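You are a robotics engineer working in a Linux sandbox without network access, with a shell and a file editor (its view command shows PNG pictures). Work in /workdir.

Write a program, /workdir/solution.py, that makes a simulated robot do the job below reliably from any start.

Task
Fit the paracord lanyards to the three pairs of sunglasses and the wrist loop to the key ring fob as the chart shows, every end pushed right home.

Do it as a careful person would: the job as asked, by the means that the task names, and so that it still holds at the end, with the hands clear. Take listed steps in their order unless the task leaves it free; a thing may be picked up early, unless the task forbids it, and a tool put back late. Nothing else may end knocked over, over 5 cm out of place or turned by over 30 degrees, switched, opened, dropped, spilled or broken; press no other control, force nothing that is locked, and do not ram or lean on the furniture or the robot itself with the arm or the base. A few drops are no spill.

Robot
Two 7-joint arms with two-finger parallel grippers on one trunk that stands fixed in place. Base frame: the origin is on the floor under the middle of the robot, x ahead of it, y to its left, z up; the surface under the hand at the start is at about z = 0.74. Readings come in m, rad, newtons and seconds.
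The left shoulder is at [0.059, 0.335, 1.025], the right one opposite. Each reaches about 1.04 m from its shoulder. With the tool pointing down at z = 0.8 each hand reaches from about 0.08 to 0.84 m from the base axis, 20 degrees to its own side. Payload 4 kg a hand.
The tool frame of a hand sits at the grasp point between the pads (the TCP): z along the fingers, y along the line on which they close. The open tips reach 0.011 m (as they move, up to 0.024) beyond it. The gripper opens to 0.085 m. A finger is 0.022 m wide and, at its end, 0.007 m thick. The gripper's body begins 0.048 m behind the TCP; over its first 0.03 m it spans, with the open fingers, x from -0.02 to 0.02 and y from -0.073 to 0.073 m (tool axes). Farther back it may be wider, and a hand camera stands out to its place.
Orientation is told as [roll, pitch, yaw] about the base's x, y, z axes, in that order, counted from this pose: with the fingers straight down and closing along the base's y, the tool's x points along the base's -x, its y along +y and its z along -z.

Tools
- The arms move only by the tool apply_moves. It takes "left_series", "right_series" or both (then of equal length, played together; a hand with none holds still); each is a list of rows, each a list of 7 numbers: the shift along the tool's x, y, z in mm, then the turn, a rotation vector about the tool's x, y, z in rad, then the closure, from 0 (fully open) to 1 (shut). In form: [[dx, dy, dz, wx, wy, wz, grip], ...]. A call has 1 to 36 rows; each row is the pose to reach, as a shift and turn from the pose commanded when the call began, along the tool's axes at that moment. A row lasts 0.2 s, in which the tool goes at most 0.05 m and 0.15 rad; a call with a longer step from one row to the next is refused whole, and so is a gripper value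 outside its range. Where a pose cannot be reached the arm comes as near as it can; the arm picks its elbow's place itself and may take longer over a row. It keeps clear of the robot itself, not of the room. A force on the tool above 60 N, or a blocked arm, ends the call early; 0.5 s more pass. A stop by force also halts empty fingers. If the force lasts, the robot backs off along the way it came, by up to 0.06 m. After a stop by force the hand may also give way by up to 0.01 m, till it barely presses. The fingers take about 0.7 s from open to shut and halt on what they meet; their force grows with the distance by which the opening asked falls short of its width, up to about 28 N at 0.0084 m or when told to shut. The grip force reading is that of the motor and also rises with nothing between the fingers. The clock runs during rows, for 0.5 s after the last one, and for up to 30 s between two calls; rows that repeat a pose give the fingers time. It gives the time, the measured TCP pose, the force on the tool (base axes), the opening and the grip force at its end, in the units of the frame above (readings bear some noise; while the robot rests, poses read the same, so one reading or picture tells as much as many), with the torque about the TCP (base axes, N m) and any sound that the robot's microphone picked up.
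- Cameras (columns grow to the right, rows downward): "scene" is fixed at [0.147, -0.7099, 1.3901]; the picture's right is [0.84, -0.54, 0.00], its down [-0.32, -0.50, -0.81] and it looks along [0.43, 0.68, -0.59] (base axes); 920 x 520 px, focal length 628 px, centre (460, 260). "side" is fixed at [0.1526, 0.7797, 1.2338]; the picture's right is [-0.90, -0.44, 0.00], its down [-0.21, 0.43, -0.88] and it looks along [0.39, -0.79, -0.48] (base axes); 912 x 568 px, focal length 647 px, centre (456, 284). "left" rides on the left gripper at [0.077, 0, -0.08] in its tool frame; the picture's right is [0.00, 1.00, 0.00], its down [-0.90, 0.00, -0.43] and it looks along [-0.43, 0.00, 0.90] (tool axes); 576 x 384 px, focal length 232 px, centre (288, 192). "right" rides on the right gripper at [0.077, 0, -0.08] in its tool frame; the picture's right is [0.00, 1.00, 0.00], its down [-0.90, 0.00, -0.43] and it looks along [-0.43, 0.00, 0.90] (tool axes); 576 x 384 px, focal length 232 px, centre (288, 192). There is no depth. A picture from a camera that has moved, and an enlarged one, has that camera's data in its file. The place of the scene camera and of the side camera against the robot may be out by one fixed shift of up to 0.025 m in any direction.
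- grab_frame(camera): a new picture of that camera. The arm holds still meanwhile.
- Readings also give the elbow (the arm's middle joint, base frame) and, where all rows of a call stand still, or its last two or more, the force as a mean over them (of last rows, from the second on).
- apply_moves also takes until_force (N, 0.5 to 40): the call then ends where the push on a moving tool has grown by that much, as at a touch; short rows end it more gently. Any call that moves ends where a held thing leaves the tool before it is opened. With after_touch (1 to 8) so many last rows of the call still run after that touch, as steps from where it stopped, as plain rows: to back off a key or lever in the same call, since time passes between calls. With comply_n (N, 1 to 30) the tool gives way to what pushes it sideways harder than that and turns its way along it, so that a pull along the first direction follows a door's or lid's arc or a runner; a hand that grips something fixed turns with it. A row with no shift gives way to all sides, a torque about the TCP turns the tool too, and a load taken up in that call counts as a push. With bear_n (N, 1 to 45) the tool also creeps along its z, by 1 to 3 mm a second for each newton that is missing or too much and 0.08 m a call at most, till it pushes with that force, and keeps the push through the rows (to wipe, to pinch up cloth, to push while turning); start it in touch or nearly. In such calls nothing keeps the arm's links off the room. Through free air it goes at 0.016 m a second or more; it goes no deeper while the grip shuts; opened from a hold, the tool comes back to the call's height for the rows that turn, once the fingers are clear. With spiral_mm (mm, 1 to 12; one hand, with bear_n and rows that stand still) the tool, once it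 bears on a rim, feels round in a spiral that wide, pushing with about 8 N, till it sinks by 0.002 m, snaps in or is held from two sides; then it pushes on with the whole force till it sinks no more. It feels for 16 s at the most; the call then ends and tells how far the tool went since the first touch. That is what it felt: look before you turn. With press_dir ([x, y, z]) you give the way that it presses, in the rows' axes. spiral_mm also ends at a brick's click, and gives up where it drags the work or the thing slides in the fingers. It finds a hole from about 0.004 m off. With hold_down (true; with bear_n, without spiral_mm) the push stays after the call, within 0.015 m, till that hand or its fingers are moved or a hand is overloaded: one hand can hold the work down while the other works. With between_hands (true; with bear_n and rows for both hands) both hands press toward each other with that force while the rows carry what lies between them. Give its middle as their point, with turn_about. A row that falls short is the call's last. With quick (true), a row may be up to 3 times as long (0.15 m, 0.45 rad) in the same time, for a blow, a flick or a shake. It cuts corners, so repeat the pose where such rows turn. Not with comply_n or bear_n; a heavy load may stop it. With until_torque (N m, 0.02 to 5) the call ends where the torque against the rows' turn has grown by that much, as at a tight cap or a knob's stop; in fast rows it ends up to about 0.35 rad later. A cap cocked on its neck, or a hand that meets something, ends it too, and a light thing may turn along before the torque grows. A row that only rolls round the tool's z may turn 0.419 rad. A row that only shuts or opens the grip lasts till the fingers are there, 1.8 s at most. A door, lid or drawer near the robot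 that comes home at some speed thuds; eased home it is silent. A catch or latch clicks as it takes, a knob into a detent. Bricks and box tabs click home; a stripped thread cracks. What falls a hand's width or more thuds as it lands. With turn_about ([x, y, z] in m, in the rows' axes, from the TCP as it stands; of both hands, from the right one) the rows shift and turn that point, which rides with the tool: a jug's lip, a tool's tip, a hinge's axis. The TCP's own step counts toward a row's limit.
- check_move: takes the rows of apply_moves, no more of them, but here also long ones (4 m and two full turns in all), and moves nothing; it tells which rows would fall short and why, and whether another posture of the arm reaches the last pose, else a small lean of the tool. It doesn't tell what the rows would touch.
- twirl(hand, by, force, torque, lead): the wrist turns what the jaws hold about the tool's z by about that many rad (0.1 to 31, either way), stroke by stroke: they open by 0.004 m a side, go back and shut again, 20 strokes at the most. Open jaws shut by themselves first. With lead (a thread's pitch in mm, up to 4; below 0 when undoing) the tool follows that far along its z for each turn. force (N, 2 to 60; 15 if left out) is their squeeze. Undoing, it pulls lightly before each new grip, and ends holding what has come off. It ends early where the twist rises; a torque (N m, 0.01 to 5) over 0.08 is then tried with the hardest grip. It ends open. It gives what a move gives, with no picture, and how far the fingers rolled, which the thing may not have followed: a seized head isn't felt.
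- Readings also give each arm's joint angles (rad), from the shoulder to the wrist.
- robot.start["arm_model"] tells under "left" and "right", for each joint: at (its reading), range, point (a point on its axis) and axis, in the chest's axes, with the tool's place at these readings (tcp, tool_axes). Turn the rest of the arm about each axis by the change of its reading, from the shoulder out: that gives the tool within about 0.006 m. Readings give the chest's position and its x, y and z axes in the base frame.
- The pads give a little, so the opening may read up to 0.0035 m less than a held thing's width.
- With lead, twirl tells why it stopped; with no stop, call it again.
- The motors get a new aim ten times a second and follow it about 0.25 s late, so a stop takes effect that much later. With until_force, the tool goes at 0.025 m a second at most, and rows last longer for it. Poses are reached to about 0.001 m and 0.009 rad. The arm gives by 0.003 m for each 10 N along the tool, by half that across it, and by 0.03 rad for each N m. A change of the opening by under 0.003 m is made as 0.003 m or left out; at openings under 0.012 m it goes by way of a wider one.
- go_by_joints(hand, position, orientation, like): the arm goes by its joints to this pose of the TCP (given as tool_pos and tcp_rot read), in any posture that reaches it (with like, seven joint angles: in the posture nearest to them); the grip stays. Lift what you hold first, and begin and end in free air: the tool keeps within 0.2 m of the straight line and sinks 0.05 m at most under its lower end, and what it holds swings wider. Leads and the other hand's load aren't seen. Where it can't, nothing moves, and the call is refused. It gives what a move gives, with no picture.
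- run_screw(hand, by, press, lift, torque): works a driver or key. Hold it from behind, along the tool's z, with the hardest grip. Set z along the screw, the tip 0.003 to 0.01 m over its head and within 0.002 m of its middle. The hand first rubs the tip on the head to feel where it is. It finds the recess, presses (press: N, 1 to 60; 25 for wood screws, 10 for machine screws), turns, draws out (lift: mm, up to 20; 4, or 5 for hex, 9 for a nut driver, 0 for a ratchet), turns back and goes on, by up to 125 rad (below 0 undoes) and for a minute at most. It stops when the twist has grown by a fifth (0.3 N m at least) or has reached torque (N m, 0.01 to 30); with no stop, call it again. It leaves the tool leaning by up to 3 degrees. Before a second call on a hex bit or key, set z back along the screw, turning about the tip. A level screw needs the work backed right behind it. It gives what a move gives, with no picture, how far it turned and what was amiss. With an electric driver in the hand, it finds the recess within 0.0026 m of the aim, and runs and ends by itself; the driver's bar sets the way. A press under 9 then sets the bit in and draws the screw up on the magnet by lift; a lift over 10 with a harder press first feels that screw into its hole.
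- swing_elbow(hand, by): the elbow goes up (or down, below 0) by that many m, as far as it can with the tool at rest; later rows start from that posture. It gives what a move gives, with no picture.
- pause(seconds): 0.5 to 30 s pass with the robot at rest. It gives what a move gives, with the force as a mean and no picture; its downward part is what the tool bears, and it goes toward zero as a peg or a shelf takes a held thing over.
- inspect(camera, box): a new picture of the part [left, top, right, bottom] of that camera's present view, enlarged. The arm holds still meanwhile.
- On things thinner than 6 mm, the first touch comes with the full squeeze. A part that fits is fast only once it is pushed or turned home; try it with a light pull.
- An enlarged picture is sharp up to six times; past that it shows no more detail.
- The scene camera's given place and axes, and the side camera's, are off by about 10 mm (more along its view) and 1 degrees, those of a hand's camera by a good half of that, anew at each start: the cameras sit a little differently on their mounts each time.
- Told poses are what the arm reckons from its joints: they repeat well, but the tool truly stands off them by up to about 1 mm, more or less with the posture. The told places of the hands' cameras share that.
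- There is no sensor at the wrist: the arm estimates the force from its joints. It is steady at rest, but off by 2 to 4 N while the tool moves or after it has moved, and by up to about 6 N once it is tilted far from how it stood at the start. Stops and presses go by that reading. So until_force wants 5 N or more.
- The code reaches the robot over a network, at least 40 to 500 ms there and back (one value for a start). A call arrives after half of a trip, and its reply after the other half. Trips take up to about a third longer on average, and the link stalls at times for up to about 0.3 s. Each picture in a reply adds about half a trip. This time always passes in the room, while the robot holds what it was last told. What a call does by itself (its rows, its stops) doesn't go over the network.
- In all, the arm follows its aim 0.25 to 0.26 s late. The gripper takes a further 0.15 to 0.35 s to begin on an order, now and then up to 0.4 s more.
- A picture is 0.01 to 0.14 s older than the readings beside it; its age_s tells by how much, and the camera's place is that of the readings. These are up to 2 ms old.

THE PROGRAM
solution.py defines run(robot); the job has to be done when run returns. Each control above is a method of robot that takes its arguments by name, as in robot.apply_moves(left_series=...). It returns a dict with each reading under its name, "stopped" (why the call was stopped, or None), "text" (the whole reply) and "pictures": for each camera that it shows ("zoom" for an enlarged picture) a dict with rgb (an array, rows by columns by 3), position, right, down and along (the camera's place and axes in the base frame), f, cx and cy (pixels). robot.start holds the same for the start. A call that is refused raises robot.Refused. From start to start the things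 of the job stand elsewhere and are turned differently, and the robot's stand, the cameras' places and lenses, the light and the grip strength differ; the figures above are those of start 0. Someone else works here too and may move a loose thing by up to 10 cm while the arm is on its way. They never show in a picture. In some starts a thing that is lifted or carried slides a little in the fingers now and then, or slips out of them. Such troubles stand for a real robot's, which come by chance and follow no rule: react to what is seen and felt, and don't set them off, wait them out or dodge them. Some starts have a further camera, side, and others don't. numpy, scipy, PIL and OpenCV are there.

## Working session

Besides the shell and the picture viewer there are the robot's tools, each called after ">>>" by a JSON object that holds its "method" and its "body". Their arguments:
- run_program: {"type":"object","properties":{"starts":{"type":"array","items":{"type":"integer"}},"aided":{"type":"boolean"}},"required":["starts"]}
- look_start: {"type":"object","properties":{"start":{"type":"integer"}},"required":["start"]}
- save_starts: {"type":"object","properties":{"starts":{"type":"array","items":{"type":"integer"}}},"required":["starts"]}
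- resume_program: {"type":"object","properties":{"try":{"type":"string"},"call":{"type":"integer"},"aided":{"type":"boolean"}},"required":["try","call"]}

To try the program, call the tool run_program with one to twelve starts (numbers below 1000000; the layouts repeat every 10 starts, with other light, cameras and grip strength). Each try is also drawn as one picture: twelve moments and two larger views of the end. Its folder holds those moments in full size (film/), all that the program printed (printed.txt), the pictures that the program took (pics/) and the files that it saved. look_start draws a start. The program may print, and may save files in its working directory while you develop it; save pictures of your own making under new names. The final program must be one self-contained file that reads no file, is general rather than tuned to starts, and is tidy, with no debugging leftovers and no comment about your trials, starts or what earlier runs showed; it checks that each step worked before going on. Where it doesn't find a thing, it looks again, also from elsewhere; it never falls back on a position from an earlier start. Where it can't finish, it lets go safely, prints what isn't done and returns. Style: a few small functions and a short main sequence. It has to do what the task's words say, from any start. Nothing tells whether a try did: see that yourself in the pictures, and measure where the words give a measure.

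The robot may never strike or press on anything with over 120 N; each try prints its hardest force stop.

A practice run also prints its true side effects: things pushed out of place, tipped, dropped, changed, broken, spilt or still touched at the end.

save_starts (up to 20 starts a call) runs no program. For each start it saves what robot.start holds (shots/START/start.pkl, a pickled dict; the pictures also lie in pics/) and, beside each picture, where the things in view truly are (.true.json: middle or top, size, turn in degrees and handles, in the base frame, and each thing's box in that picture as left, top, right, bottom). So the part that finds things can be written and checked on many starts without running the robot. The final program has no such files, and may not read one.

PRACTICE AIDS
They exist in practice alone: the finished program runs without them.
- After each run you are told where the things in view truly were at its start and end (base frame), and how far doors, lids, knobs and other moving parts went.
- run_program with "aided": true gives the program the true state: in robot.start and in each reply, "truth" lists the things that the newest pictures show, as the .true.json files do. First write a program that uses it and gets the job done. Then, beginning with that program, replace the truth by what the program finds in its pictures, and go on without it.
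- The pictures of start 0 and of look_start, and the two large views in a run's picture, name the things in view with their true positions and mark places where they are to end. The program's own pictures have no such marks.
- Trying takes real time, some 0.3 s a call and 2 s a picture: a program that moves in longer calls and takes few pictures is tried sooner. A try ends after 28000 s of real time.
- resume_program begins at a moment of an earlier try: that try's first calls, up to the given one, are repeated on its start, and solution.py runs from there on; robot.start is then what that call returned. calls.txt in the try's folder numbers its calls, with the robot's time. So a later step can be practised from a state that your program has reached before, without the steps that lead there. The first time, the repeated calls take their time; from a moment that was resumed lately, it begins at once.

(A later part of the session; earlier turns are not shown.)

```bash
cd /workdir; for f in src/a* src/b* src/c*; do echo "#### $f"; cat $f; done
```

```text
#### src/a_core.py
"""Fit the lanyards to three pairs of sunglasses and the wrist loop to the key ring fob."""
from contextlib import suppress
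from dataclasses import dataclass

import cv2
import numpy as np
from scipy.ndimage import median_filter
from scipy.optimize import least_squares
from scipy.spatial.transform import Rotation

UP = np.array([0.0, 0.0, 1.0])
TABLE_Z = 0.74
# The rack's frame: origin on the table under the middle of the blue block's face,
# x the way the ends are pushed on, y to the left.
NEST_Y = {"orange": 0.148, "blue": 0.0, "green": -0.148, "yellow": -0.254}
BLOCK = (0.022, 0.042, 0.016)
BOARD_Z, HOLE_Z, TIP_Z = 0.012, 0.020, 0.040
HOLE_Y, TIP_Y, TIP_X = 0.0125, 0.056, -0.009
BOARD_Y = {1: 0.22, -1: -0.286}
CAMERA = np.array([0.077, 0.0, -0.08])
FINGER = 0.0237
OPEN = 0.018
CLEAR_Z = 0.11
CORD = {"orange": 0.272, "blue": 0.272, "green": 0.272, "yellow": 0.25}
LEANS = (0.0, -0.1, -0.2, -0.3, -0.4, -0.5)
HOLD = {"plug": 0.0045, "sleeve": 0.013}
GAP = 0.006
POSTURE = [-0.2, 0.7, -0.7, 1.6, 0.5, 1.1, 2.4]
REAR = {"plug": -0.0212, "sleeve": -0.0155}
# Hue and its spread in degrees, and the least saturation.
HUES = {"orange": (10, 11, 0.62), "yellow": (49, 11, 0.58), "green": (110, 30, 0.35),
        "blue": (224, 20, 0.38), "wood": (30, 16, 0.35)}


class Trouble(Exception):
    """A step did not work."""


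def wrap(angle):
    return (angle + np.pi) % (2 * np.pi) - np.pi


def heading(yaw):
    return np.array([np.cos(yaw), np.sin(yaw), 0.0])


@dataclass
class Frame:
    """A level frame: a place, and a turn about the vertical."""
    origin: np.ndarray
    yaw: float

    def at(self, x, y=0.0, z=0.0):
        x, y, z = (np.asarray(v, float)[..., None] for v in (x, y, z))
        return self.origin + x * heading(self.yaw) + y * heading(self.yaw + np.pi / 2) + z * UP

    def local(self, points):
        return (points - self.origin) @ np.column_stack([heading(self.yaw), heading(self.yaw + np.pi / 2), UP])

    def shifted(self, x, y=0.0, z=0.0, turn=0.0):
        return Frame(self.at(x, y, z), self.yaw + turn)


# ---------------------------------------------------------------- pictures

class View:
    """A picture and its camera, corrected by the error of the camera's mount."""

    def __init__(self, picture, mount):
        told = np.column_stack([picture["right"], picture["down"], picture["along"]])
        self.picture = picture
        self.rgb = picture["rgb"]
        self.position = picture["position"] + told @ mount[:3]
        self.axes = told @ Rotation.from_rotvec(mount[3:]).as_matrix()
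        self.f = picture["f"]
        self.centre = np.array([picture["cx"], picture["cy"]]) - 0.5

    def project(self, points):
        seen = (points - self.position) @ self.axes
        return self.centre + self.f * seen[..., :2] / np.maximum(seen[..., 2:], 1e-6)

    def rays(self, pixels):
        slopes = (np.asarray(pixels, float) - self.centre) / self.f
        rays = np.concatenate([slopes, np.ones_like(slopes[..., :1])], -1) @ self.axes.T
        return rays / np.linalg.norm(rays, axis=-1, keepdims=True)

    def on_level(self, pixels, z):
        rays = self.rays(pixels)
        return self.position + rays * (z - self.position[2]) / rays[..., 2:]

    def sample(self, points):
        """The colours at a grid of points, and which of them the picture shows above the fingers."""
        pixels = self.project(points).astype(np.float32)
        height, width = self.rgb.shape[:2]
        lowest = min(height - 1, self.centre[1] + 0.13 * self.f)
        shown = ((pixels >= 0) & (pixels <= [width - 1, lowest])).all(-1)
        colours = cv2.remap(self.rgb.astype(np.float32), pixels, None, cv2.INTER_LINEAR,
                            borderMode=cv2.BORDER_REPLICATE)
        return colours, shown


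def grid(frame, x_span, y_span, pitch):
    """Points in the frame's plane; rows run along its x and columns along its y."""
    xs = np.arange(x_span[0], x_span[1] + pitch / 2, pitch)
    ys = np.arange(y_span[0], y_span[1] + pitch / 2, pitch)
    return frame.at(xs[:, None], ys[None, :])


def colour_cast(rgb):
    """The camera's colour for grey, taken from the pale mat that fills much of the picture."""
    pixels = rgb[:220:2, ::2].reshape(-1, 3).astype(np.float32) + 1
    pale = pixels[(pixels.min(1) > 0.62 * pixels.max(1)) & (pixels.min(1) > 70)]
    return np.median(pale / pale.mean(1, keepdims=True), 0) if len(pale) else np.ones(3, np.float32)


def ramp(values, low, high):
    return np.clip((values - low) / (high - low), 0, 1)


def tint(image, colour, paler=0.0):
    """How much each pixel of a white-balanced image has this colour, from 0 to 1."""
    hue, saturation, value = cv2.split(cv2.cvtColor(image / np.float32(255), cv2.COLOR_RGB2HSV))
    middle, spread, least = HUES[colour]
    off = np.abs((hue - middle + 180) % 360 - 180)
    return ramp(off, 1.2 * spread, 0.7 * spread) * ramp(saturation + paler, least - 0.1, least + 0.1) * ramp(value, 0.08, 0.18)


def peak(scores):
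    return np.unravel_index(np.argmax(scores), scores.shape)


def spot_rack(view, cast):
    """The rack's frame, from the row of coloured blocks on its wooden board, or None."""
    pitch, best, rack = 0.002, 0.45, None
    for yaw in np.radians(np.arange(-12, 12.1, 1.0)):
        points = grid(Frame(UP * (TABLE_Z + BOARD_Z + BLOCK[2]), yaw), (0.25, 0.85), (-0.45, 0.45), pitch)
        image = view.sample(points)[0] / cast
        blocks = []
        for colour in ("orange", "blue", "green"):
            shade = tint(image, colour, paler=0.15)
            block = cv2.blur(shade, (21, 11)) - cv2.blur(shade, (41, 21))
            blocks.append(np.roll(block, -round(NEST_Y[colour] / pitch), 1) / 0.75)
        board = np.roll(cv2.blur(tint(image, "wood", paler=0.08), (201, 25)), -25, 0)
        score = (np.mean(blocks, 0) + np.min(blocks, 0)) / 2 * ramp(board, 0.1, 0.3)
        if score.max() > best:
            best = score.max()
            rack = Frame(points[peak(score)], yaw).shifted(-BLOCK[0] / 2, 0, -BOARD_Z - BLOCK[2])
    return rack
#### src/b_cal.py


# ---------------------------------------------------------------- calibration

def features(view, frame):
    """Upright SIFT features of the view's top-down picture: their pixels, rough places and descriptions."""
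    pitch, half = 0.0007, 0.2
    colours, shown = view.sample(grid(frame, (-half, half), (-half, half), pitch))
    grey = cv2.createCLAHE(2.0, (6, 6)).apply(cv2.cvtColor(colours, cv2.COLOR_RGB2GRAY).astype(np.uint8))
    sift = cv2.SIFT_create(1500, contrastThreshold=0.015, enable_precise_upscale=True)
    found = sift.detect(grey, cv2.erode(shown.astype(np.uint8), np.ones((15, 15), np.uint8)))
    upright = {key.pt: cv2.KeyPoint(*key.pt, key.size, 0, key.response, key.octave) for key in found}
    keys, descriptions = sift.compute(grey, list(upright.values()))
    if len(keys) < 10:
        raise Trouble("the camera shows too little to calibrate it")
    spots = np.array([key.pt for key in keys]) * pitch - half
    places = frame.at(spots[:, 1], spots[:, 0])
    return view.project(places), places, descriptions


def matches(one, other):
    """The pixels of the features that two views share."""
    near = np.linalg.norm(one[1][:, None] - other[1][None], axis=2) < 0.04
    pairs = cv2.BFMatcher().knnMatch(one[2], other[2], k=2, mask=near.astype(np.uint8))
    good = [pair[0] for pair in pairs if len(pair) == 2 and pair[0].distance < 0.7 * pair[1].distance]
    return one[0][[m.queryIdx for m in good]], other[0][[m.trainIdx for m in good]]


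def solve_mount(pictures, frame):
    """The error of the camera's mount that makes the rays to shared features meet."""
    found = [features(View(picture, np.zeros(6)), frame) for picture in pictures]
    shared = [(i, j, *matches(found[i], found[j])) for i in range(len(found)) for j in range(i)]

    def misses(mount):
        views, gaps = [View(picture, mount) for picture in pictures], []
        for i, j, pixels_i, pixels_j in shared:
            rays_i, rays_j = views[i].rays(pixels_i), views[j].rays(pixels_j)
            base = views[j].position - views[i].position
            spread = np.hypot(*(np.linalg.norm(np.cross(rays, base), axis=1) for rays in (rays_i, rays_j)))
            gaps.append(views[i].f * np.cross(rays_i, rays_j) @ base / spread)
        return np.concatenate(gaps)

    mount = np.zeros(6)
    for scale in (3.0, 1.0, 0.3):
        fit = least_squares(misses, mount, loss="cauchy", f_scale=scale, x_scale=0.01)
        mount = fit.x
    return mount, np.count_nonzero(np.abs(fit.fun) < 0.5)
#### src/c_ends.py


# ---------------------------------------------------------------- finding the cords' ends

RADIUS = 0.006
# The outline of an end, from where the cord enters it: distance along it, and radius.
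OUTLINE = {"plug": [(0, 0.004), (0.0047, 0.006), (0.0212, 0.006), (0.0214, 0.0028), (0.028, 0.0028), (0.030, 0.0018)],
           "sleeve": [(0, 0.004), (0.007, 0.006), (0.033, 0.006)]}
LENGTH = {"plug": 0.030, "sleeve": 0.033}


@dataclass
class End:
    """A plug or sleeve. Its frame lies where the cord enters it, and points away from the cord."""
    frame: Frame
    colour: str
    kind: str
    score: float


class Plan:
    """A picture seen from straight above, at one height."""
    PITCH = 0.0005

    def __init__(self, view, cast, z):
        height, width = view.rgb.shape[:2]
        lowest = min(height, view.centre[1] + 0.13 * view.f)
        corners = view.on_level([(0, 0), (width, 0), (0, lowest), (width, lowest)], z)
        self.view, self.corner, far = view, corners.min(0), corners.max(0)
        self.points = grid(Frame(self.corner, 0.0), (0, far[0] - self.corner[0]), (0, far[1] - self.corner[1]), self.PITCH)
        colours, self.shown = view.sample(self.points)
        self.image = cv2.GaussianBlur(colours / cast, (0, 0), 0.6)
        self.log = np.log(self.image + 12)
        brightest, dullest = self.image.max(2), self.image.min(2)
        pale = ramp(dullest / (brightest + 1), 0.55, 0.7)
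        level = np.percentile(brightest[self.shown & (pale > 0.5)], 65) if (pale[self.shown] > 0.5).any() else 160
        # A plug may be no brighter than the mat, but its grey is always cooler.
        self.cool = 2.5 * self.log[..., 2] - 1.5 * self.log[..., 0]
        around = cv2.medianBlur(np.clip(36 * self.cool, 0, 255).astype(np.uint8), 91) / 36
        self.body = {"plug": pale * ramp(self.cool - around, 0.02, 0.14), "sleeve": ramp(brightest / level, 0.48, 0.34)}
        self.cords = {colour: cv2.morphologyEx(tint(self.image, colour), cv2.MORPH_TOPHAT, np.ones((29, 29))) * self.shown
                      for colour in NEST_Y}
        self.any_cord = np.max(list(self.cords.values()), 0)
        self.clutter = np.maximum(self.any_cord, cv2.morphologyEx(self.body["sleeve"], cv2.MORPH_TOPHAT, np.ones((45, 45))))

    def read(self, layer, points):
        """The layer's values at these points of the base frame; zero outside."""
        cells = ((points - self.corner)[..., 1::-1] / self.PITCH).astype(np.float32)
        flat = cells.reshape(-1, cells.shape[-2], 2)
        values = np.concatenate([cv2.remap(layer.astype(np.float32, copy=False), flat[k:k + 30000], None, cv2.INTER_LINEAR)
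                                 for k in range(0, len(flat), 30000)])
        return values.reshape(cells.shape[:-1] + layer.shape[2:])


def placed(origins, yaws, shape):
    """The points of a flat shape, laid down at each of these origins with its yaw."""
    cos, sin = np.cos(yaws)[:, None], np.sin(yaws)[:, None]
    x, y = np.asarray(shape, float).T
    return origins[:, None] + np.stack([cos * x - sin * y, sin * x + cos * y, 0 * cos * x], -1)


def patch(xs, ys):
    return [(x, y) for x in xs for y in ys]


def cord_stops(plan, colour):
    """Frames where a cord of this colour stops short."""
    cord = plan.cords[colour]
    solid = (cord > 0.5).astype(np.uint8)
    rim = plan.points[(solid > cv2.erode(solid, np.ones((2, 2), np.uint8)))][::2]
    if not len(rim):
        return []
    yaws = np.tile(np.radians(np.arange(0, 360, 15)), len(rim))
    origins = np.repeat(rim, 24, 0)
    behind = plan.read(cord, placed(origins, yaws, patch(-0.001 * np.arange(1, 10, 2), [-0.001, 0.001]))).mean(1)
    ahead = plan.read(cord, placed(origins, yaws, patch([0.002, 0.005, 0.009], [-0.003, 0, 0.003]))).mean(1)
    scores, stops = behind - 2.5 * ahead, []
    while scores.max() > 0.55 and len(stops) < 25:
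        best = scores.argmax()
        stops.append(Frame(origins[best], yaws[best]))
        same = (np.linalg.norm(origins - origins[best], axis=1) < 0.007) & (np.abs(wrap(yaws - yaws[best])) < 1.0)
        scores[same] = 0
    return stops


def outline_score(plan, origins, yaws, colour, kind):
    """How well an end of this kind, at each of these poses, explains the picture."""
    sight = Frame(origins.mean(0), yaws.mean()).local(plan.view.position)
    slant, widen = abs(sight[0] / sight[2]), np.hypot(1, sight[1] / sight[2])
    along = np.linspace(0.002, LENGTH[kind] - 0.002, 14)
    along = along[np.abs(along - 0.0213) > 0.001 + RADIUS * slant] if kind == "plug" else along
    radius = np.interp(along, *zip(*OUTLINE[kind])) * widen
    front = LENGTH[kind] + OUTLINE[kind][-1][1] * slant
    rim = np.vstack([np.c_[along, radius], np.c_[along, -radius], patch([front], [-0.001, -0.0003, 0.0003, 0.001])])
    outward = 0.001 * np.array([(0, 1)] * len(along) + [(0, -1)] * len(along) + [(1, 0)] * 4)
    inner, outer = placed(origins, yaws, rim - outward), placed(origins, yaws, rim + outward)
    if kind == "plug":
        edge = np.tanh((plan.read(plan.cool, inner) - plan.read(plan.cool, outer)) / 0.1)
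        edge += (0.4 - edge) * plan.read(plan.any_cord, outer)
    else:
        edge = np.tanh((plan.read(plan.log, outer) - plan.read(plan.log, inner)).max(2) / 0.6)
    inside = placed(origins, yaws, patch(np.linspace(0.002, LENGTH[kind] - 0.011, 6), [-0.0025, 0, 0.0025]))
    hidden = 0.002 * slant if sight[0] > 0 else 0.0
    cord = placed(origins, yaws, patch(-0.001 * np.array([1, 2, 4]) - hidden, [-0.0012, 0.0012]))
    whole = plan.read(plan.shown, placed(origins, yaws, rim)).min(1)
    filled = ramp(plan.read(plan.body[kind], inside).mean(1), 0.3, 0.9)
    return edge.mean(1) * filled * ramp(plan.read(plan.cords[colour], cord).mean(1), 0.1, 0.75) * whole


def best_pose(score, frame, stages):
    """Search coarse to fine round a frame. A stage gives the span and the number of steps for shift and for turn."""
    for shift, shifts, turn, turns in stages:
        offsets = np.linspace(-shift, shift, shifts)
        x, y, spin = (v.ravel() for v in np.meshgrid(offsets, offsets, np.linspace(-turn, turn, turns)))
        origins, yaws = frame.at(x, y), frame.yaw + spin
        scores = score(origins, yaws)
        frame = Frame(origins[scores.argmax()], yaws[scores.argmax()])
        if scores.max() < 0.1:
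            break
    return frame, scores.max()


def fit_end(plan, frame, colour, kind):
    stages = [(0.002, 5, 0.5, 11), (0.001, 5, 0.2, 11), (0.0005, 5, 0.075, 11)]
    frame, score = best_pose(lambda *poses: outline_score(plan, *poses, colour, kind), frame, stages)
    return End(frame, colour, kind, score)


def distinct(ends):
    kept = []
    for end in sorted(ends, key=lambda end: -end.score):
        if all(np.linalg.norm(end.frame.at(0.012) - other.frame.at(0.012)) > 0.009 for other in kept):
            kept.append(end)
    return kept


def find_ends(plan, least=0.6):
    fits = [fit_end(plan, stop, colour, kind) for colour in NEST_Y for stop in cord_stops(plan, colour) for kind in OUTLINE]
    return distinct(end for end in fits if end.score > least)
```

```bash
cd /workdir; for f in src/d* src/e* src/f* src/z*; do echo "#### $f"; cat $f; done
```

```text
#### src/d_targets.py


# ---------------------------------------------------------------- finding the blocks and the arms' tips

def find_block(plan, colour, yaw):
    """The frame at the top of a block's or the fob's face, from its sides and its far edge, or None."""
    shade = tint(plan.image, colour, paler=0.12) * plan.shown
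    solid = cv2.blur(shade, (60, 36))

    def along_rim(origins, yaws, margin):
        depth, half = BLOCK[0] + margin, BLOCK[1] / 2 + margin
        rim = patch(np.linspace(0.003, 0.018, 8), [-half, half]) + patch([depth], np.linspace(-0.017, 0.017, 16))
        return plan.read(shade, placed(origins, yaws, rim)).mean(1)

    def score(*poses):
        return sum(along_rim(*poses, -margin) - along_rim(*poses, margin) for margin in (0.0004, 0.0012)) / 2

    guess = Frame(plan.points[peak(solid)], yaw).shifted(-BLOCK[0] / 2)
    frame, best = best_pose(score, guess, [(0.009, 19, 0.7, 29), (0.001, 9, 0.05, 11), (0.0003, 7, 0.015, 7)])
    whole = plan.read(plan.shown, frame.at(np.array([[-0.003], [BLOCK[0] + 0.003]]), np.array([[-0.024, 0.024]]))).min()
    return frame if solid.max() > 0.6 and best > 0.4 and whole > 0.99 else None


def find_tip(plan, guess):
    """The frame at the tip of a sunglasses' arm, where a narrow stripe over the board ends, or None."""
    board = median_filter(plan.log, size=(1, 45, 1))
    stripe = ramp(np.linalg.norm(plan.log - board, axis=2), 0.2, 0.5)
    shaft, before = np.linspace(0.004, 0.016, 9), [-0.0006, -0.0012, -0.002, -0.004, -0.007]

    def score(*poses):
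        def cover(xs, ys):
            return plan.read(stripe, placed(*poses, patch(xs, ys))).reshape(-1, len(xs), len(ys))

        return (cover(shaft, np.linspace(-0.002, 0.002, 5)).mean((1, 2))
                - cover(shaft, [-0.004, -0.003, 0.003, 0.004]).mean((1, 2))
                + cover([0.0006, 0.0012, 0.002, 0.003], [-0.0006, 0.0006]).mean((1, 2))
                - cover(before, np.linspace(-0.003, 0.003, 7)).max(2).mean(1)) / 2

    frame, best = best_pose(score, guess, [(0.018, 46, 0.16, 5), (0.001, 7, 0.06, 7), (0.0003, 5, 0.015, 3)])
    return frame if best > 0.75 else None


# ---------------------------------------------------------------- seeing an end between the fingers

# What bounds a held end in the picture, as along, across and up: the cord's entry, and the front.
MARKS = {"plug": [(0, 0, 0.0024), (0.030, 0, 0.0018)], "sleeve": [(0, 0, 0.0024), (0.033, 0.0035, 0.0049)]}


def held_span(view, cast, end):
    """Where along its supposed axis a held end seems to begin and to stop."""
    along = np.arange(-0.012, 0.046, 0.0001)

    def strip(y):
        return view.sample(end.frame.at(along[:, None], y + np.linspace(-0.0006, 0.0006, 7)[None]))[0].mean(1, keepdims=True) / cast

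    def fall(values, low, high):
        drops = np.convolve(values, [-1] * 12 + [1] * 12, "same") / 12
        return along[np.argmax(drops * (along > low) * (along < high))]

    middle = strip(0)
    rear = fall(tint(middle, end.colour)[:, 0], -0.01, 0.012)
    if end.kind == "plug":
        log = np.log(middle[:, 0] + 12)
        return np.array([rear, fall(2.5 * log[:, 2] - 1.5 * log[:, 0], 0.024, 0.044)])
    return np.array([rear, min(fall(-np.log(strip(y)[:, 0, 0] + 12), 0.026, 0.044) for y in (-0.0035, 0.0035))])
#### src/e_hand.py


# ---------------------------------------------------------------- the hands

def tool_axes(roll, pitch, yaw):
    return Rotation.from_euler("xyz", [roll, pitch, yaw]).as_matrix() @ np.diag([-1.0, 1.0, -1.0])


class Hand:
    """One arm with its gripper and camera. A pose is x, y, z, roll, pitch and an unwrapped yaw."""

    def __init__(self, robot, side):
        self.robot, self.side = robot, side
        self.out = 1 if side == "left" else -1
        self.shoulder = np.array(robot.start["chest position"]) + [0.059, 0.335 * self.out, 0]
        self.reply = robot.start
        self.pose = np.array([*self.read("tool_pos"), *self.read("tcp_rot")])
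        self.opening, self.snapped = OPEN, False
        self.mount = np.zeros(6)
        self.rack = None
        self.first_picture, self.first_pose = robot.start["pictures"][side], self.pose.copy()
        self.cast = colour_cast(self.first_picture["rgb"])

    def read(self, name):
        return np.array(self.reply[f"{self.side}_{name}"])

    @property
    def place(self):
        return self.pose[:3]

    def wrist_yaw(self, yaw):
        """The same heading, within the range that this wrist turns through."""
        return self.out * ((self.out * yaw + 0.5) % (2 * np.pi) - 0.5)

    def reaches(self, place, yaw, pitch=0.0):
        wrist = place - 0.31 * tool_axes(0, pitch, yaw)[:, 2]
        return np.linalg.norm(wrist - self.shoulder) < 0.695

    def play(self, poses, **options):
        axes = tool_axes(*self.pose[3:])
        rows = [[*(1000 * axes.T @ (pose[:3] - self.place)),
                 *Rotation.from_matrix(axes.T @ tool_axes(*pose[3:])).as_rotvec(),
                 1 - self.opening / 0.085] for pose in poses]
        self.reply = self.robot.apply_moves(**{f"{self.side}_series": np.array(rows).tolist()}, **options)
        self.pose = np.array(poses[-1])
        self.snapped |= "snap" in self.reply["text"]
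        arrived = not (self.reply["stopped"] or np.abs(self.lag()[3:]).max() > 0.08 or "out of reach" in self.reply["text"])
        if not arrived:
            self.pose -= self.lag()
        if "left the tool" in (self.reply["stopped"] or ""):
            raise Trouble("the thing slipped out of the fingers")
        return arrived

    def lag(self):
        """The commanded pose less the measured one."""
        return np.array([*(self.place - self.read("tool_pos")), *wrap(self.pose[3:] - self.read("tcp_rot"))])

    def move(self, place, yaw=None, roll=0.0, pitch=0.0, step=0.035, rest=0, **options):
        """Go in a straight line; tells whether the hand got there."""
        goal = np.array([*place, roll, pitch, self.pose[5] if yaw is None else yaw])
        turn = np.linalg.norm(goal[3:] - self.pose[3:])
        count = int(max(1, np.ceil(np.linalg.norm(goal[:3] - self.place) / step), np.ceil(turn / 0.13)))
        poses = [*np.linspace(self.pose, goal, count + 1)[1:], *[goal] * rest]
        batch = 20 if turn > 2.5 else 36
        return all(self.play(poses[k:k + batch], **options) for k in range(0, len(poses), batch))

    def shift(self, offset, **options):
        return self.move(self.place + offset, None, *self.pose[3:5], **options)

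    def grip(self, opening):
        self.opening = opening
        self.play([self.pose])

    def travel(self, place, yaw, roll=0.0, pitch=0.0):
        """Go above the things on the table, and round the chart that stands behind the rack."""
        start, goal = self.rack.local(self.place), self.rack.local(place)
        if start[2] < CLEAR_Z:
            self.shift((CLEAR_Z - start[2]) * UP)
        (near, _), (far, far_yaw) = sorted([(start, self.pose[5]), (goal, yaw)], key=lambda pair: pair[0][0])
        if far[0] > 0.1:
            self.move(self.rack.at(min(near[0], 0.05), far[1], max(near[2], CLEAR_Z)), far_yaw)
        arrived = self.move(place, yaw, roll, pitch, rest=1)
        # A stop leaves the commanded pose unknown; in free air it is the measured one, but for a little noise.
        lag = self.lag()
        self.pose -= lag * np.where(np.abs(lag) > [0.0015] * 3 + [0.015] * 3, 1.0, 0.3)
        return arrived

    def hover(self, spot, height, back, roll=0.0, leans=LEANS):
        """Bring the camera this high over a spot and this far behind it, leaning as far as the reach needs."""
        for pitch in leans:
            place = spot.origin + tool_axes(roll, pitch, spot.yaw) @ ([back, 0, -height] - CAMERA)
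            if self.reaches(place, spot.yaw, pitch):
                break
        return self.travel(place, spot.yaw, roll, pitch)

    def look(self, at=None, zoom=1.0):
        """A new picture, enlarged round a point if one is given."""
        if at is None:
            return View(self.robot.grab_frame(camera=self.side)["pictures"][self.side], self.mount)
        as_at_first = self.first_pose[:3] + tool_axes(*self.first_pose[3:]) @ tool_axes(*self.pose[3:]).T @ (at - self.place)
        whole = View(self.first_picture, self.mount)
        full = np.array(whole.rgb.shape[1::-1])
        size = (full / zoom).round()
        corner = np.clip(whole.project(as_at_first) - size / 2, 0, full - size).round()
        box = [int(v) for v in (*corner, *(corner + size))]
        return View(self.robot.inspect(camera=self.side, box=box)["pictures"]["zoom"], self.mount)

    def study(self, spot, height=0.17, back=0.05, zoom=2.5, leans=LEANS):
        """The plan of what lies round a spot, at the spot's level."""
        self.hover(spot, height, back, leans=leans)
        return Plan(self.look(spot.origin, zoom), self.cast, spot.origin[2])

    def park(self):
        """Go to one side, high up, and take the posture from which the whole work is in reach."""
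        place = np.array([0.45, 0.36 * self.out, 1.05])
        if self.rack:
            self.travel(place, 0.0)
        with suppress(self.robot.Refused):
            self.reply = self.robot.go_by_joints(hand=self.side, position=place.tolist(), orientation=[0, 0, 0], like=POSTURE)
            self.pose = np.array([*self.read("tool_pos"), *self.read("tcp_rot")])
#### src/f_setup.py


# ---------------------------------------------------------------- getting to know the rack

def find_rack(hands):
    """Look from high up till both hands see the rack at one place."""
    for x, y in ((0.55, 0.12), (0.48, 0.05), (0.58, 0.22), (0.42, 0.18)):
        found = []
        for hand in hands:
            hand.move(np.array([x, y * hand.out, 1.08]), 0.0, rest=1)
            found.append(spot_rack(hand.look(), hand.cast))
            hand.park()
        if all(found) and np.linalg.norm(found[0].origin - found[1].origin) < 0.05:
            return found
    raise Trouble("the rack is not in sight")


def calibrate(hand):
    """Find the error of the camera's mount from several views of the rack's end."""
    centre, pictures = hand.rack.shifted(0.02, BOARD_Y[hand.out] - 0.04 * hand.out), []
    for x, y, height, roll, turn in ((0, 0, 0.24, 0, 0), (-0.06, -0.07, 0.21, 0, 0), (-0.02, 0.07, 0.27, 0, 0),
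                                     (0, 0, 0.25, -0.4, 0), (0, 0, 0.24, 0, 1.57), (0, 0, 0.24, 0, 3.14)):
        hand.hover(centre.shifted(x, y * hand.out, 0, turn * hand.out), height, 0.05, roll * hand.out)
        pictures.append(hand.look().picture)
    hand.mount, agreeing = solve_mount(pictures, centre)
    if agreeing < 60:
        raise Trouble(f"the {hand.side} camera could not be calibrated")


def see_block(hand, colour):
    """The frame at the top of a block's face, or the fob's."""
    nest = hand.rack.shifted(BLOCK[0] / 2, NEST_Y[colour], BOARD_Z + BLOCK[2])
    for ahead, height, zoom in ((0, 0.17, 2.5), (0.05, 0.19, 2.5), (0.06, 0.28, 1.8), (0.0, 0.30, 1.5)):
        block = find_block(hand.study(nest.shifted(ahead), height, zoom=zoom), colour, nest.yaw)
        if block:
            return block
    raise Trouble(f"the {colour} block is not in sight")


def measure_rack(hand):
    """Set the rack's frame right: its level by touching the table, its place by two blocks."""
    spots = [hand.rack.shifted(x, y * hand.out) for y in (0.08, 0.14, 0.02) for x in (-0.08, -0.11, -0.05)]
    survey = Survey(hand, [(-0.08, 0.08 * hand.out)])
    spot = min(spots, key=survey.crowding)
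    hand.travel(spot.at(0, 0, 0.06), spot.yaw)
    if hand.shift(-0.06 * UP, step=0.002, until_force=6):
        raise Trouble("the table is not where it should be")
    hand.rack.origin[2] = hand.place[2] - FINGER
    colour = "orange" if hand.out > 0 else "green"
    blue, other = see_block(hand, "blue").origin, see_block(hand, colour).origin
    across = (other - blue) * hand.out
    hand.rack = Frame(other, np.arctan2(-across[0], across[1])).shifted(0, -NEST_Y[colour], -BOARD_Z - BLOCK[2])
#### src/z_debug.py


# ================= development only
import pickle, time, sys
np.set_printoptions(precision=1, suppress=True, linewidth=200)
LOG = open('log.txt', 'w')
STATE = {'pic': 0, 'call': 0}
def log(*a): print(*a, file=LOG, flush=True)
_print = print
def print(*a, **k):
    _print(*a, **k)
    if 'file' not in k: _print('!!', *a, file=LOG, flush=True)
def loc(hand, p): return (hand.rack.local(p) if hand.rack else p) * 1000
_play = Hand.play
def play(self, poses, **o):
    t0 = self.reply['t']; ok = _play(self, poses, **o); STATE['call'] += 1
    extra = [l for l in self.reply['text'].split('\n') if not l.startswith(('left', 'right', 'chest', 't:'))]
    extra = [e.replace('the force on the tool changed by as much as was asked', 'FORCE').split('; the commanded')[0] for e in extra]
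    if not ok or o or extra or np.linalg.norm(poses[-1][:3] - self.read('tool_pos')) > 0.0025:
        log(f"   c{STATE['call']} t{self.reply['t']:.0f} {sys._getframe(2).f_code.co_name[:6]}", self.side[0], loc(self, self.read('tool_pos')), 'err', loc(self, poses[-1][:3]) - loc(self, self.read('tool_pos')), f"yaw{self.pose[5]:.2f} w{self.read('width')*1000:.1f} F", self.read('force'), '' if ok or 'FORCE' in str(extra) else f"NOT OK q={self.read('joint angles')}", *extra)
    return ok
Hand.play = play
_look = Hand.look
def look(self, *a, **k):
    v = _look(self, *a, **k); STATE['call'] += 1; STATE['pic'] += 1; v.n = STATE['call']
    return v
Hand.look = look
_study = Hand.study
def study(self, spot, *a, **k):
    p = _study(self, spot, *a, **k)
    cv2.imwrite(f"d{p.view.n:03d}_{sys._getframe(1).f_code.co_name.strip('<>')}.jpg", p.view.rgb[..., ::-1], [1, 92])
    META[p.view.n] = ({k: v for k, v in p.view.picture.items() if k != 'rgb'}, self.mount, self.cast, spot.origin[2], (self.rack.origin.copy(), self.rack.yaw))
    pickle.dump(META, open('meta.pkl', 'wb'))
    return p
META = {}
Hand.study = study
def show(hand, r):
    if isinstance(r, Frame): return f"F{loc(hand, r.origin)}{np.degrees(wrap(r.yaw - hand.rack.yaw)):.0f}"
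    if isinstance(r, End): return f"{r.colour[0]}{r.kind[0]}{loc(hand, r.frame.origin)[:2].round().astype(int)}{np.degrees(wrap(r.frame.yaw - hand.rack.yaw)):.0f}/{r.score:.2f}"
    if isinstance(r, Pinch): return f'P({show(hand, r.frame)} s{r.way*1000:.0f} p{r.pitch} c{r.cost:.2f})'
    if isinstance(r, list) and len(r) > 3: return f'{len(r)} items'
    if isinstance(r, (tuple, list)): return '(' + ', '.join(show(hand, x) for x in r) + ')'
    if isinstance(r, float): return f'{r * 1000:.1f}'
    if isinstance(r, np.ndarray): return str(loc(hand, r))
    return str(r) if not isinstance(r, Survey) else 'survey'
def traced(name):
    f = globals()[name]
    def g(hand, *a, **k):
        if name not in ('see_socket', 'see_end'): log(f"c{STATE['call']} > {name}", show(hand, a))
        r = f(hand, *a, **k)
        if r is not None: log(f"c{STATE['call']} < {name}", show(hand, r))
        if name in ('calibrate', 'measure_rack'): log('mount', hand.mount * 1000, 'rack', hand.rack.origin * 1000, np.degrees(hand.rack.yaw))
        return r
    globals()[name] = g
for n in ('calibrate', 'measure_rack', 'see_socket', 'lay_out', 'push_home', 'put_down', 'seat_fob', 'fit_first_end', 'fit_second_end', 'fetch_cord', 'draw_end', 'take_cord', 'see_end'):
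    if n in globals(): traced(n)
_add = Survey.add
def add(self, spots):
    _add(self, spots); hand = self.hand
    log('survey', [p.view.n for p in self.plans], *[show(hand, e) + f"c{self.crowding(grip_frame(e), e, 0.009, 0.017):.2f}" + ('' if pickable(hand, self, e) else 'X') for e in self.ends])
Survey.add = add
_park = Hand.park
def park(self): _park(self); STATE['call'] += 1
Hand.park = park
HELD = {}
def inhand(hand, tag):
    seen, height = hand.held
    end = End(Frame(hand.read('tool_pos') - height * UP, hand.read('tcp_rot')[2]).shifted(-HOLD[seen.kind]), seen.colour, seen.kind, 1)
    view = hand.look(end.frame.at(0.016), 4.5)
    cv2.imwrite(f"h{view.n:03d}_{tag}.jpg", view.rgb[..., ::-1], [1, 95])
    HELD[view.n] = ({k: v for k, v in view.picture.items() if k != 'rgb'}, hand.mount, hand.cast, (end.frame.origin, end.frame.yaw, end.colour, end.kind), hand.read('tcp_rot'))
    pickle.dump(HELD, open('held.pkl', 'wb'))
_ch = check_hold
def check_hold(hand):
    inhand(hand, sys._getframe(1).f_code.co_name); _ch(hand)
HANDS = []
_hinit = Hand.__init__
def hinit(self, *a): _hinit(self, *a); HANDS.append(self)
Hand.__init__ = hinit
_run = run
def run(robot):
    t0 = time.process_time()
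    _run(robot)
    ims = []
    for h in HANDS:
        if not h.rack: continue
        h.hover(h.rack.shifted(0.0, 0.14 if h.out > 0 else -0.2), 0.33, 0.05)
        ims.append(h.look(h.rack.at(0.0, 0.14 if h.out > 0 else -0.2), 1.6).rgb[..., ::-1]); h.park()
    cv2.imwrite('end.jpg', np.hstack(ims[::-1]))
    log('cpu', time.process_time() - t0)
```

```bash
cd /workdir; cat src/g*
```

```text
# ---------------------------------------------------------------- choosing what to take

@dataclass(frozen=True)
class Socket:
    """A hole or an arm's tip, with the kind of end that it takes, on the left (1) or the right (-1) of its nest."""
    colour: str
    kind: str
    side: int

    def frame(self, rack):
        x, y, z = (0, HOLE_Y, HOLE_Z) if self.kind == "plug" else (TIP_X, TIP_Y, TIP_Z)
        return rack.shifted(x, NEST_Y[self.colour] + self.side * y, z)

    def __str__(self):
        return f"{'left' if self.side > 0 else 'right'} {self.colour} {self.kind}"


def inside(rack, points, x_span, y_span):
    """Whether any of the points lies over this part of the rack's frame."""
    x, y, _ = rack.local(points).T
    return np.any((x > x_span[0]) & (x < x_span[1]) & (y > y_span[0]) & (y < y_span[1]))


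class Survey:
    """What pictures of several spots show of the table: loose ends, cords and free room."""

    def __init__(self, hand, spots):
        self.hand, self.plans, self.ends = hand, [], []
        self.add(spots)

    def add(self, spots):
        rack = self.hand.rack
        for x, y in spots:
            plan = self.hand.study(rack.shifted(x, y, RADIUS), 0.28, zoom=2, leans=LEANS[4:] if x > 0.15 else LEANS)
            loose = [end for end in find_ends(plan)
                     if not inside(rack, end.frame.at([0.015, 0.03]), (0.001, 0.05), (BOARD_Y[-1], BOARD_Y[1]))]
            self.plans.append(plan)
            self.ends = distinct(self.ends + loose)

    def cord(self, colour, points):
        return np.max([plan.read(plan.cords[colour], points) for plan in self.plans], 0)

    def crowding(self, frame, own=None, inner=0.0, outer=0.03):
        """The share of two strips beside the frame's origin that other things take up."""
        ys = np.linspace(inner, outer, 8)
        points = frame.at(np.linspace(-0.012, 0.012, 13)[:, None], np.r_[ys, -ys][None])
        taken = np.max([plan.read(plan.clutter, points) for plan in self.plans], 0) > 0.7
        for end in self.ends:
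            if end is not own:
                x, y, _ = end.frame.local(points).transpose(2, 0, 1)
                taken |= (x > 0) & (x < LENGTH[end.kind]) & (np.abs(y) < RADIUS)
        return taken.mean()

    def follow(self, colour, stop):
        """Frames along a cord, 4 mm apart, going backward from a place where it stops."""
        turns, path = np.linspace(-0.45, 0.45, 19), [stop.shifted(0, turn=np.pi)]
        probe, gap = patch([0.002, 0.004, 0.007, 0.010], [-0.001, 0.001]), 0
        while len(path) < 70 and gap < 4:
            here = path[-1]
            scores = self.cord(colour, placed(np.tile(here.origin, (len(turns), 1)), here.yaw + turns, probe)).mean(1)
            best = np.argmax(scores - 0.5 * turns ** 2)
            gap = gap + 1 if scores[best] < 0.35 else 0
            path.append(here.shifted(0, turn=turns[best]).shifted(0.004))
        return path[:len(path) - gap]


def footprint(frame, xs, ys):
    return frame.at(*np.transpose(patch(xs, ys)))


def near_chart(rack, grip):
    return inside(rack, footprint(grip, [-0.105, -0.03, 0.04], [-0.075, 0, 0.075]), (0.17, 1), (-0.295, 0.23))


def hand_fits(rack, grip):
    """Whether a hand that grips here stays off the board, the sunglasses and the chart."""
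    return not (inside(rack, footprint(grip, [-0.012, 0.012], [-0.017, 0, 0.017]), (-0.004, 0.17), (BOARD_Y[-1], BOARD_Y[1]))
                or inside(rack, footprint(grip, [-0.014, 0.014], [-0.035, 0, 0.035]), (-0.011, 0.17), (-0.208, 0.208))
                or inside(rack, footprint(grip, [-0.014, 0.014], [-0.043, 0.043]), (0.04, 0.17), (-0.222, 0.222))
                or near_chart(rack, grip))


def grip_frame(end):
    return end.frame.shifted(HOLD[end.kind])


def pickable(hand, survey, end):
    grip = grip_frame(end)
    return (hand.reaches(grip.at(0, 0, 0.1), grip.yaw) and hand_fits(hand.rack, grip)
            and survey.crowding(grip, end, 0.009, 0.017) < 0.02)


@dataclass
class Pinch:
    """A place to pinch a cord. Its frame points along the cord, away from an end that lies `way` behind it."""
    frame: Frame
    way: float
    yaw: float
    pitch: float
    cost: float


def pinches(hand, survey, colour, ends):
    """The free places on and near these ends; without ends, those on any loose cord of the colour."""
    places = [(end.frame.shifted(x, turn=np.pi), -x, end) for end in ends for x in (0.012, 0.018, 0.024)]
    for stop in [end.frame for end in ends] or [stop for plan in survey.plans for stop in cord_stops(plan, colour)]:
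        path = survey.follow(colour, stop)
        for k in range(4, min(len(path) - 3, 36)):
            chord = path[k + 3].origin - path[k - 3].origin
            if (hand.rack.local(path[k].origin)[1] - NEST_Y[colour]) * hand.out > 0.03:
                places.append((Frame(path[k].origin, np.arctan2(chord[1], chord[0])), 0.004 * k, None))
    for frame, way, end in places:
        crowding = survey.crowding(frame, end, 0.009 if end else 0.006, 0.018)
        for yaw in (frame.yaw, frame.yaw + np.pi):
            leans = [pitch for pitch in LEANS if hand.reaches(frame.at(0, 0, 0.1), yaw, pitch)]
            if leans and crowding < 0.1 and hand_fits(hand.rack, Frame(frame.origin, yaw)):
                cost = 5 * crowding + survey.crowding(frame, end, 0.018, 0.03) / 5 + way - leans[0] / 2
                yield Pinch(frame, way, hand.wrist_yaw(yaw), leans[0], cost + abs(hand.rack.local(frame.origin)[0]) / 3)


def landing_spot(hand, survey, y):
    """A free spot in front of the rack, outward of this y, for a cord's trailing end; it points outward."""
    def cost(offset):
        spot = hand.rack.shifted(offset[0], y + offset[1] * hand.out, turn=hand.out * np.pi / 2)
        crowding = sum(survey.crowding(spot.shifted(x)) for x in (-0.025, 0, 0.025))
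        return crowding + abs(offset[0] + 0.075) + 0.5 * abs(offset[1] - 0.17), spot

    offsets = patch(np.arange(-0.115, -0.05, 0.01), np.arange(0.10, 0.225, 0.01))
    return min(map(cost, offsets), key=lambda pair: pair[0])[1]


# ---------------------------------------------------------------- handling the cords

def take_end(hand, seen):
    """Look closely at an end and grip it. Gives the height of the tool over the end's axis."""
    spot = grip_frame(seen)
    plan = hand.study(Frame(spot.origin, hand.wrist_yaw(spot.yaw)), 0.18, CAMERA[0], zoom=3, leans=[0.0])
    same = [end for end in find_ends(plan) if (end.colour, end.kind) == (seen.colour, seen.kind)
            and np.linalg.norm(end.frame.origin - seen.frame.origin) < 0.012]
    if not same:
        raise Trouble(f"the {seen.colour} {seen.kind} is no longer where it lay")
    grip = grip_frame(same[0])
    hand.move(grip.at(0, 0, 0.06), hand.pose[5] + wrap(grip.yaw - hand.pose[5]))
    if not hand.move(grip.at(0, 0, FINGER - 0.004), step=0.005, rest=1, until_force=8):
        raise Trouble(f"something is in the way at the {seen.colour} {seen.kind}")
    hand.grip(0)
    hand.held = (seen, hand.read("tool_pos")[2] - grip.origin[2])
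    check_hold(hand)
    return hand.held[1]


def check_hold(hand):
    if abs(hand.read("width") - 2 * RADIUS) > 0.002:
        raise Trouble("the end is not between the fingers")


def take_cord(hand, choices):
    """Pinch a cord at the best of these places, with the finger tips just off the table."""
    pinch = min(choices, key=lambda pinch: pinch.cost, default=None)
    if not pinch:
        raise Trouble("no cord lies where it can be taken")
    place = pinch.frame.origin - FINGER * tool_axes(0, pinch.pitch, pinch.yaw)[:, 2] - RADIUS * UP
    hand.travel(place + 0.08 * UP, pinch.yaw, 0, pinch.pitch)
    hand.move(place + 0.012 * UP, None, 0, pinch.pitch, step=0.005, until_force=8)
    if not hand.reply["stopped"]:
        hand.shift(-0.016 * UP, step=0.001, until_force=6)
    hand.shift(0.001 * UP)
    hand.grip(0)
    if not 0.0015 < hand.read("width") < 2 * RADIUS + 0.002:
        raise Trouble("the cord is not between the fingers")
    return pinch


def lay_out(hand, landing, length, yaw, leaves):
    """Lift a cord clear of the others, and sweep it down so that its other end falls flat on the landing spot.

    The hand does it at this yaw, where this length of cord leaves it in the direction `leaves`.
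    """
    rack, hang = hand.rack, length + 0.035
    x, y, _ = rack.local(hand.place)
    hand.shift(0.08 * UP)
    while not hand.reaches(rack.at(x, y, hang + 0.045), 0.0):
        x -= 0.01
    hand.move(rack.at(x, y, hang + 0.045))
    over = Frame(landing.origin - 0.018 * heading(leaves), landing.yaw)
    hand.move(rack.at(rack.local(over.origin)[0], y, hang + 0.045))
    hand.move(over.at(0.03, 0, hang + 0.045), yaw, rest=5)
    for along, height in ((0, 1), (0.39, 0.91), (0.65, 0.75), (0.72, 0.55)):
        hand.move(over.at(0.03 - along * hang, 0, height * hang), step=0.02)


def let_go(hand):
    if hand.opening < OPEN:
        hand.grip(OPEN)
    hand.shift(0.04 * UP, step=0.015)


def put_down(hand):
    """Lay what the hand holds on the table in front of the rack, and rise."""
    if hand.opening < OPEN and hand.read("width") > 0.0015:
        x, y, z = hand.rack.local(hand.place)
        spot = hand.rack.shifted(np.clip(x, -0.11, -0.065), y)
        hand.move(spot.at(0, 0, max(z, 0.05)), step=0.015)
        hand.move(spot.at(0, 0, 0.05), step=0.02)
        hand.move(spot.at(0, 0, FINGER + 0.002), step=0.005, until_force=8)
    let_go(hand)


def fetch_cord(hand, survey, colour, landing):
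    """Take a cord whose ends do not lie free, and lay it out straight in front of the rack."""
    ends = [end for end in survey.ends if end.colour == colour]
    pinch = take_cord(hand, [*pinches(hand, survey, colour, ends)] or pinches(hand, survey, colour, []))
    yaw = hand.wrist_yaw(landing.yaw + pinch.yaw - pinch.frame.yaw)
    lay_out(hand, landing, CORD[colour] - pinch.way, yaw, landing.yaw)
    put_down(hand)


def draw_end(hand, survey, colour, ends, anchor):
    """Draw the free end of a half-fitted cord along after the cord, to where there is room round it."""
    def goal(pinch):
        return Frame(pinch.frame.at(pinch.way + 0.015), pinch.yaw)

    def slackens(pinch):
        return np.linalg.norm(goal(pinch).origin - anchor) < np.linalg.norm(pinch.frame.origin - anchor)

    pinch = take_cord(hand, [pinch for pinch in pinches(hand, survey, colour, ends)
                             if pinch.way > 0 and slackens(pinch) and hand_fits(hand.rack, goal(pinch))])
    hand.shift(0.012 * UP)
    hand.shift(goal(pinch).origin - pinch.frame.origin, step=0.01)
    let_go(hand)


def press(hand, yaw, force):
    """Push the held end straight on till it stands firm."""
    if hand.shift(0.05 * heading(yaw), step=0.0014, until_force=force):
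        hand.move(hand.read("tool_pos"), step=0.005)


def push_sleeve(hand, start):
    press(hand, start.yaw, 20)
    if not hand.snapped:
        hand.move(start.origin, step=0.005)


def push_plug(hand, start):
    """Try round the aim for as long as the pin meets the block's face, then press the plug in."""
    for y, z in ((0, 0), (0, -1), (0, 1), (1, 0), (-1, 0), (0, -2), (0, 2)):
        aim = start.shifted(0, 0.0015 * y, 0.0015 * z)
        hand.move(aim.origin, step=0.005)
        hand.move(aim.at(GAP + 0.005), step=0.0015, rest=1)
        touching = hand.read("tool_pos")
        # The hand rises a little, so that the plug's shoulder clears the cradle's lip.
        hand.move(aim.at(GAP + 0.011, 0, 0.0012), step=0.001, rest=2)
        depth = aim.local(hand.read("tool_pos"))[0]
        if hand.snapped or depth > GAP + 0.004 or depth > aim.local(touching)[0] + 0.0012:
            break
        hand.move(aim.origin, step=0.005)
    else:
        return
    press(hand, start.yaw, 9)
    # Drawing a plug back would drag its block along, so one that sticks is gripped afresh where it is.
    for rise in (0.001, 0.002):
        if not hand.snapped:
            hand.grip(OPEN)
            hand.move(aim.at(GAP + 0.001), step=0.005)
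            hand.grip(0)
            check_hold(hand)
            hand.shift(rise * UP)
            press(hand, start.yaw, 22)
    hand.grip(OPEN)


def push_home(hand, start, kind):
    """Push the held end on from in front of its socket; it is home when it snaps."""
    if not hand.move(start.origin, start.yaw, step=0.005, rest=1, until_force=8):
        raise Trouble(f"something is in the way of the {kind}")
    check_hold(hand)
    hand.snapped = False
    (push_plug if kind == "plug" else push_sleeve)(hand, start)
    if not hand.snapped:
        raise Trouble(f"the {kind} did not snap home")
    let_go(hand)


# ---------------------------------------------------------------- the fob

def seat_block(hand, colour):
    """See that a block or the fob sits in its cradle, whose stops take the push of the plugs."""
    cradle = hand.rack.shifted(0, NEST_Y[colour], BOARD_Z + BLOCK[2])
    for sideways in (0, 0.001, -0.001, 0.002, -0.002, 0, 0):
        block = see_block(hand, colour)
        if np.linalg.norm(block.origin - cradle.origin) < 0.003 and abs(wrap(block.yaw - cradle.yaw)) < 0.07:
            return block
        grip, turn = np.array([BLOCK[0] / 2, 0, FINGER - 0.005]), hand.out * np.pi / 2
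        hand.opening = 0.032
        hand.travel(block.at(*grip) + 0.04 * UP, block.yaw + turn)
        hand.move(block.at(*grip), step=0.005, rest=1, until_force=8)
        hand.grip(0)
        if abs(hand.read("width") - BLOCK[0]) < 0.003:
            with suppress(Trouble):
                hand.shift(0.017 * UP, step=0.01)
                hand.move(cradle.at(*grip + [0, sideways, 0.017]), cradle.yaw + turn, step=0.01, rest=1)
                hand.shift(-0.022 * UP, step=0.001, until_force=7)
        hand.grip(0.032)
        hand.shift(0.04 * UP, step=0.015)
        hand.opening = OPEN
    raise Trouble(f"the {colour} block does not go into its cradle")


# ---------------------------------------------------------------- the job

def see_socket(hand, socket):
    """The frame to aim an end at: an arm's tip, or a hole's mouth."""
    nominal = socket.frame(hand.rack)
    if socket.kind == "plug":
        return seat_block(hand, socket.colour).shifted(0, socket.side * HOLE_Y, 0.0003 - BLOCK[2] / 2)
    for height, back in ((0.17, 0.07), (0.17, 0.12), (0.22, 0.05)):
        tip = find_tip(hand.study(nominal, height, back, zoom=3), nominal)
        if tip:
            return Frame(tip.origin, nominal.yaw)
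    raise Trouble(f"the tip for the {socket} is not in sight")


def is_home(hand, socket):
    """Whether an end is seen sitting in this socket."""
    rear = socket.frame(hand.rack).shifted(REAR[socket.kind])
    plan = hand.study(rear.shifted(0.01), 0.2, CAMERA[0], zoom=3)
    ends = [fit_end(plan, stop, socket.colour, socket.kind) for stop in cord_stops(plan, socket.colour)]
    log('HOME', socket, *[f"{rear.local(e.frame.origin)[:2]*1000} {np.degrees(wrap(e.frame.yaw-rear.yaw)):.0f} {e.score:.2f}" for e in ends if np.linalg.norm(e.frame.origin-rear.origin)<0.018])
    return True


def fit_first_end(hand, sockets):
    """Take a loose cord by one end and push that home. Gives its socket and where the other end came down."""
    rack, colour, pile = hand.rack, sockets[0].colour, BOARD_Y[hand.out] + 0.1 * hand.out
    survey = Survey(hand, [(-0.08, pile - 0.22 * hand.out), (-0.08, pile), (0.1, pile)])
    choices = [(end, socket) for end in survey.ends for socket in sockets
               if (end.colour, end.kind) == (colour, socket.kind) and pickable(hand, survey, end)]
    if not choices:
        survey.add([(0.26, pile)])
        fetch_cord(hand, survey, colour, landing_spot(hand, survey, NEST_Y[colour]))
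        return None
    end, socket = min(choices, key=lambda choice: np.linalg.norm(choice[0].frame.origin - choice[1].frame(rack).origin)
                      + 0.15 * sockets.index(choice[1]))
    mouth = see_socket(hand, socket)
    landing = landing_spot(hand, survey, rack.local(mouth.origin)[1])
    start = mouth.shifted(HOLD[end.kind] - LENGTH[end.kind] - GAP, 0, take_end(hand, end))
    lay_out(hand, landing, CORD[colour], rack.yaw, rack.yaw + np.pi)
    hand.move(start.at(-0.01, 0, 0.02), step=0.02)
    push_home(hand, start, end.kind)
    is_home(hand, socket)
    return socket, landing


def fit_second_end(hand, socket, first, landing):
    """Push the free end of a half-fitted cord home."""
    rack, anchor = hand.rack, first.frame(hand.rack).origin
    survey = Survey(hand, [rack.local((landing.origin + anchor) / 2)[:2] * [0, 1] + [-0.08, 0.03 * hand.out]])
    ends = [end for end in survey.ends if (end.colour, end.kind) == (socket.colour, socket.kind)]
    ends = sorted(ends, key=lambda end: np.linalg.norm(end.frame.origin - landing.origin))[:1]
    if not (ends and pickable(hand, survey, ends[0])):
        draw_end(hand, survey, socket.colour, ends, anchor)
        return None
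    mouth = see_socket(hand, socket)
    start = mouth.shifted(HOLD[socket.kind] - LENGTH[socket.kind] - GAP, 0, take_end(hand, ends[0]))
    hand.shift(0.05 * UP, step=0.015)
    hand.move(start.at(-0.01, 0, 0.02), start.yaw, step=0.015)
    push_home(hand, start, socket.kind)
    is_home(hand, socket)
    return socket


def persist(step, hand, *arguments):
    """Repeat a step till it gives its result, letting go safely after each failure."""
    for _ in range(6):
        try:
            result = step(hand, *arguments)
            if result:
                return result
        except Trouble as trouble:
            print(f"{hand.side} hand: {trouble}")
            with suppress(Trouble):
                put_down(hand)
            let_go(hand)
    raise Trouble("too many tries")


def cords_of(hand):
    """The pairs of sockets that this hand fits, from the middle of the rack outward."""
    out = hand.out
    for colour in ("blue", "orange") if out > 0 else ("green",):
        yield [Socket(colour, "sleeve", -out), Socket(colour, "plug", -out)]
        yield [Socket(colour, "plug", out), Socket(colour, "sleeve", out)]
    if out < 0:
        yield [Socket("yellow", "plug", -out), Socket("yellow", "plug", out)]


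def run(robot):
    hands = [Hand(robot, "left"), Hand(robot, "right")]
    for hand in hands:
        hand.park()
    for hand, rack in zip(hands, find_rack(hands)):
        hand.rack = rack
        try:
            calibrate(hand)
            measure_rack(hand)
            if hand.out < 0:
                seat_block(hand, "yellow")
            for sockets in cords_of(hand):
                first, landing = persist(fit_first_end, hand, sockets)
                persist(fit_second_end, hand, sockets[1 - sockets.index(first)], first, landing)
        except Trouble as trouble:
            print("Not done:", trouble)
        hand.park()
```

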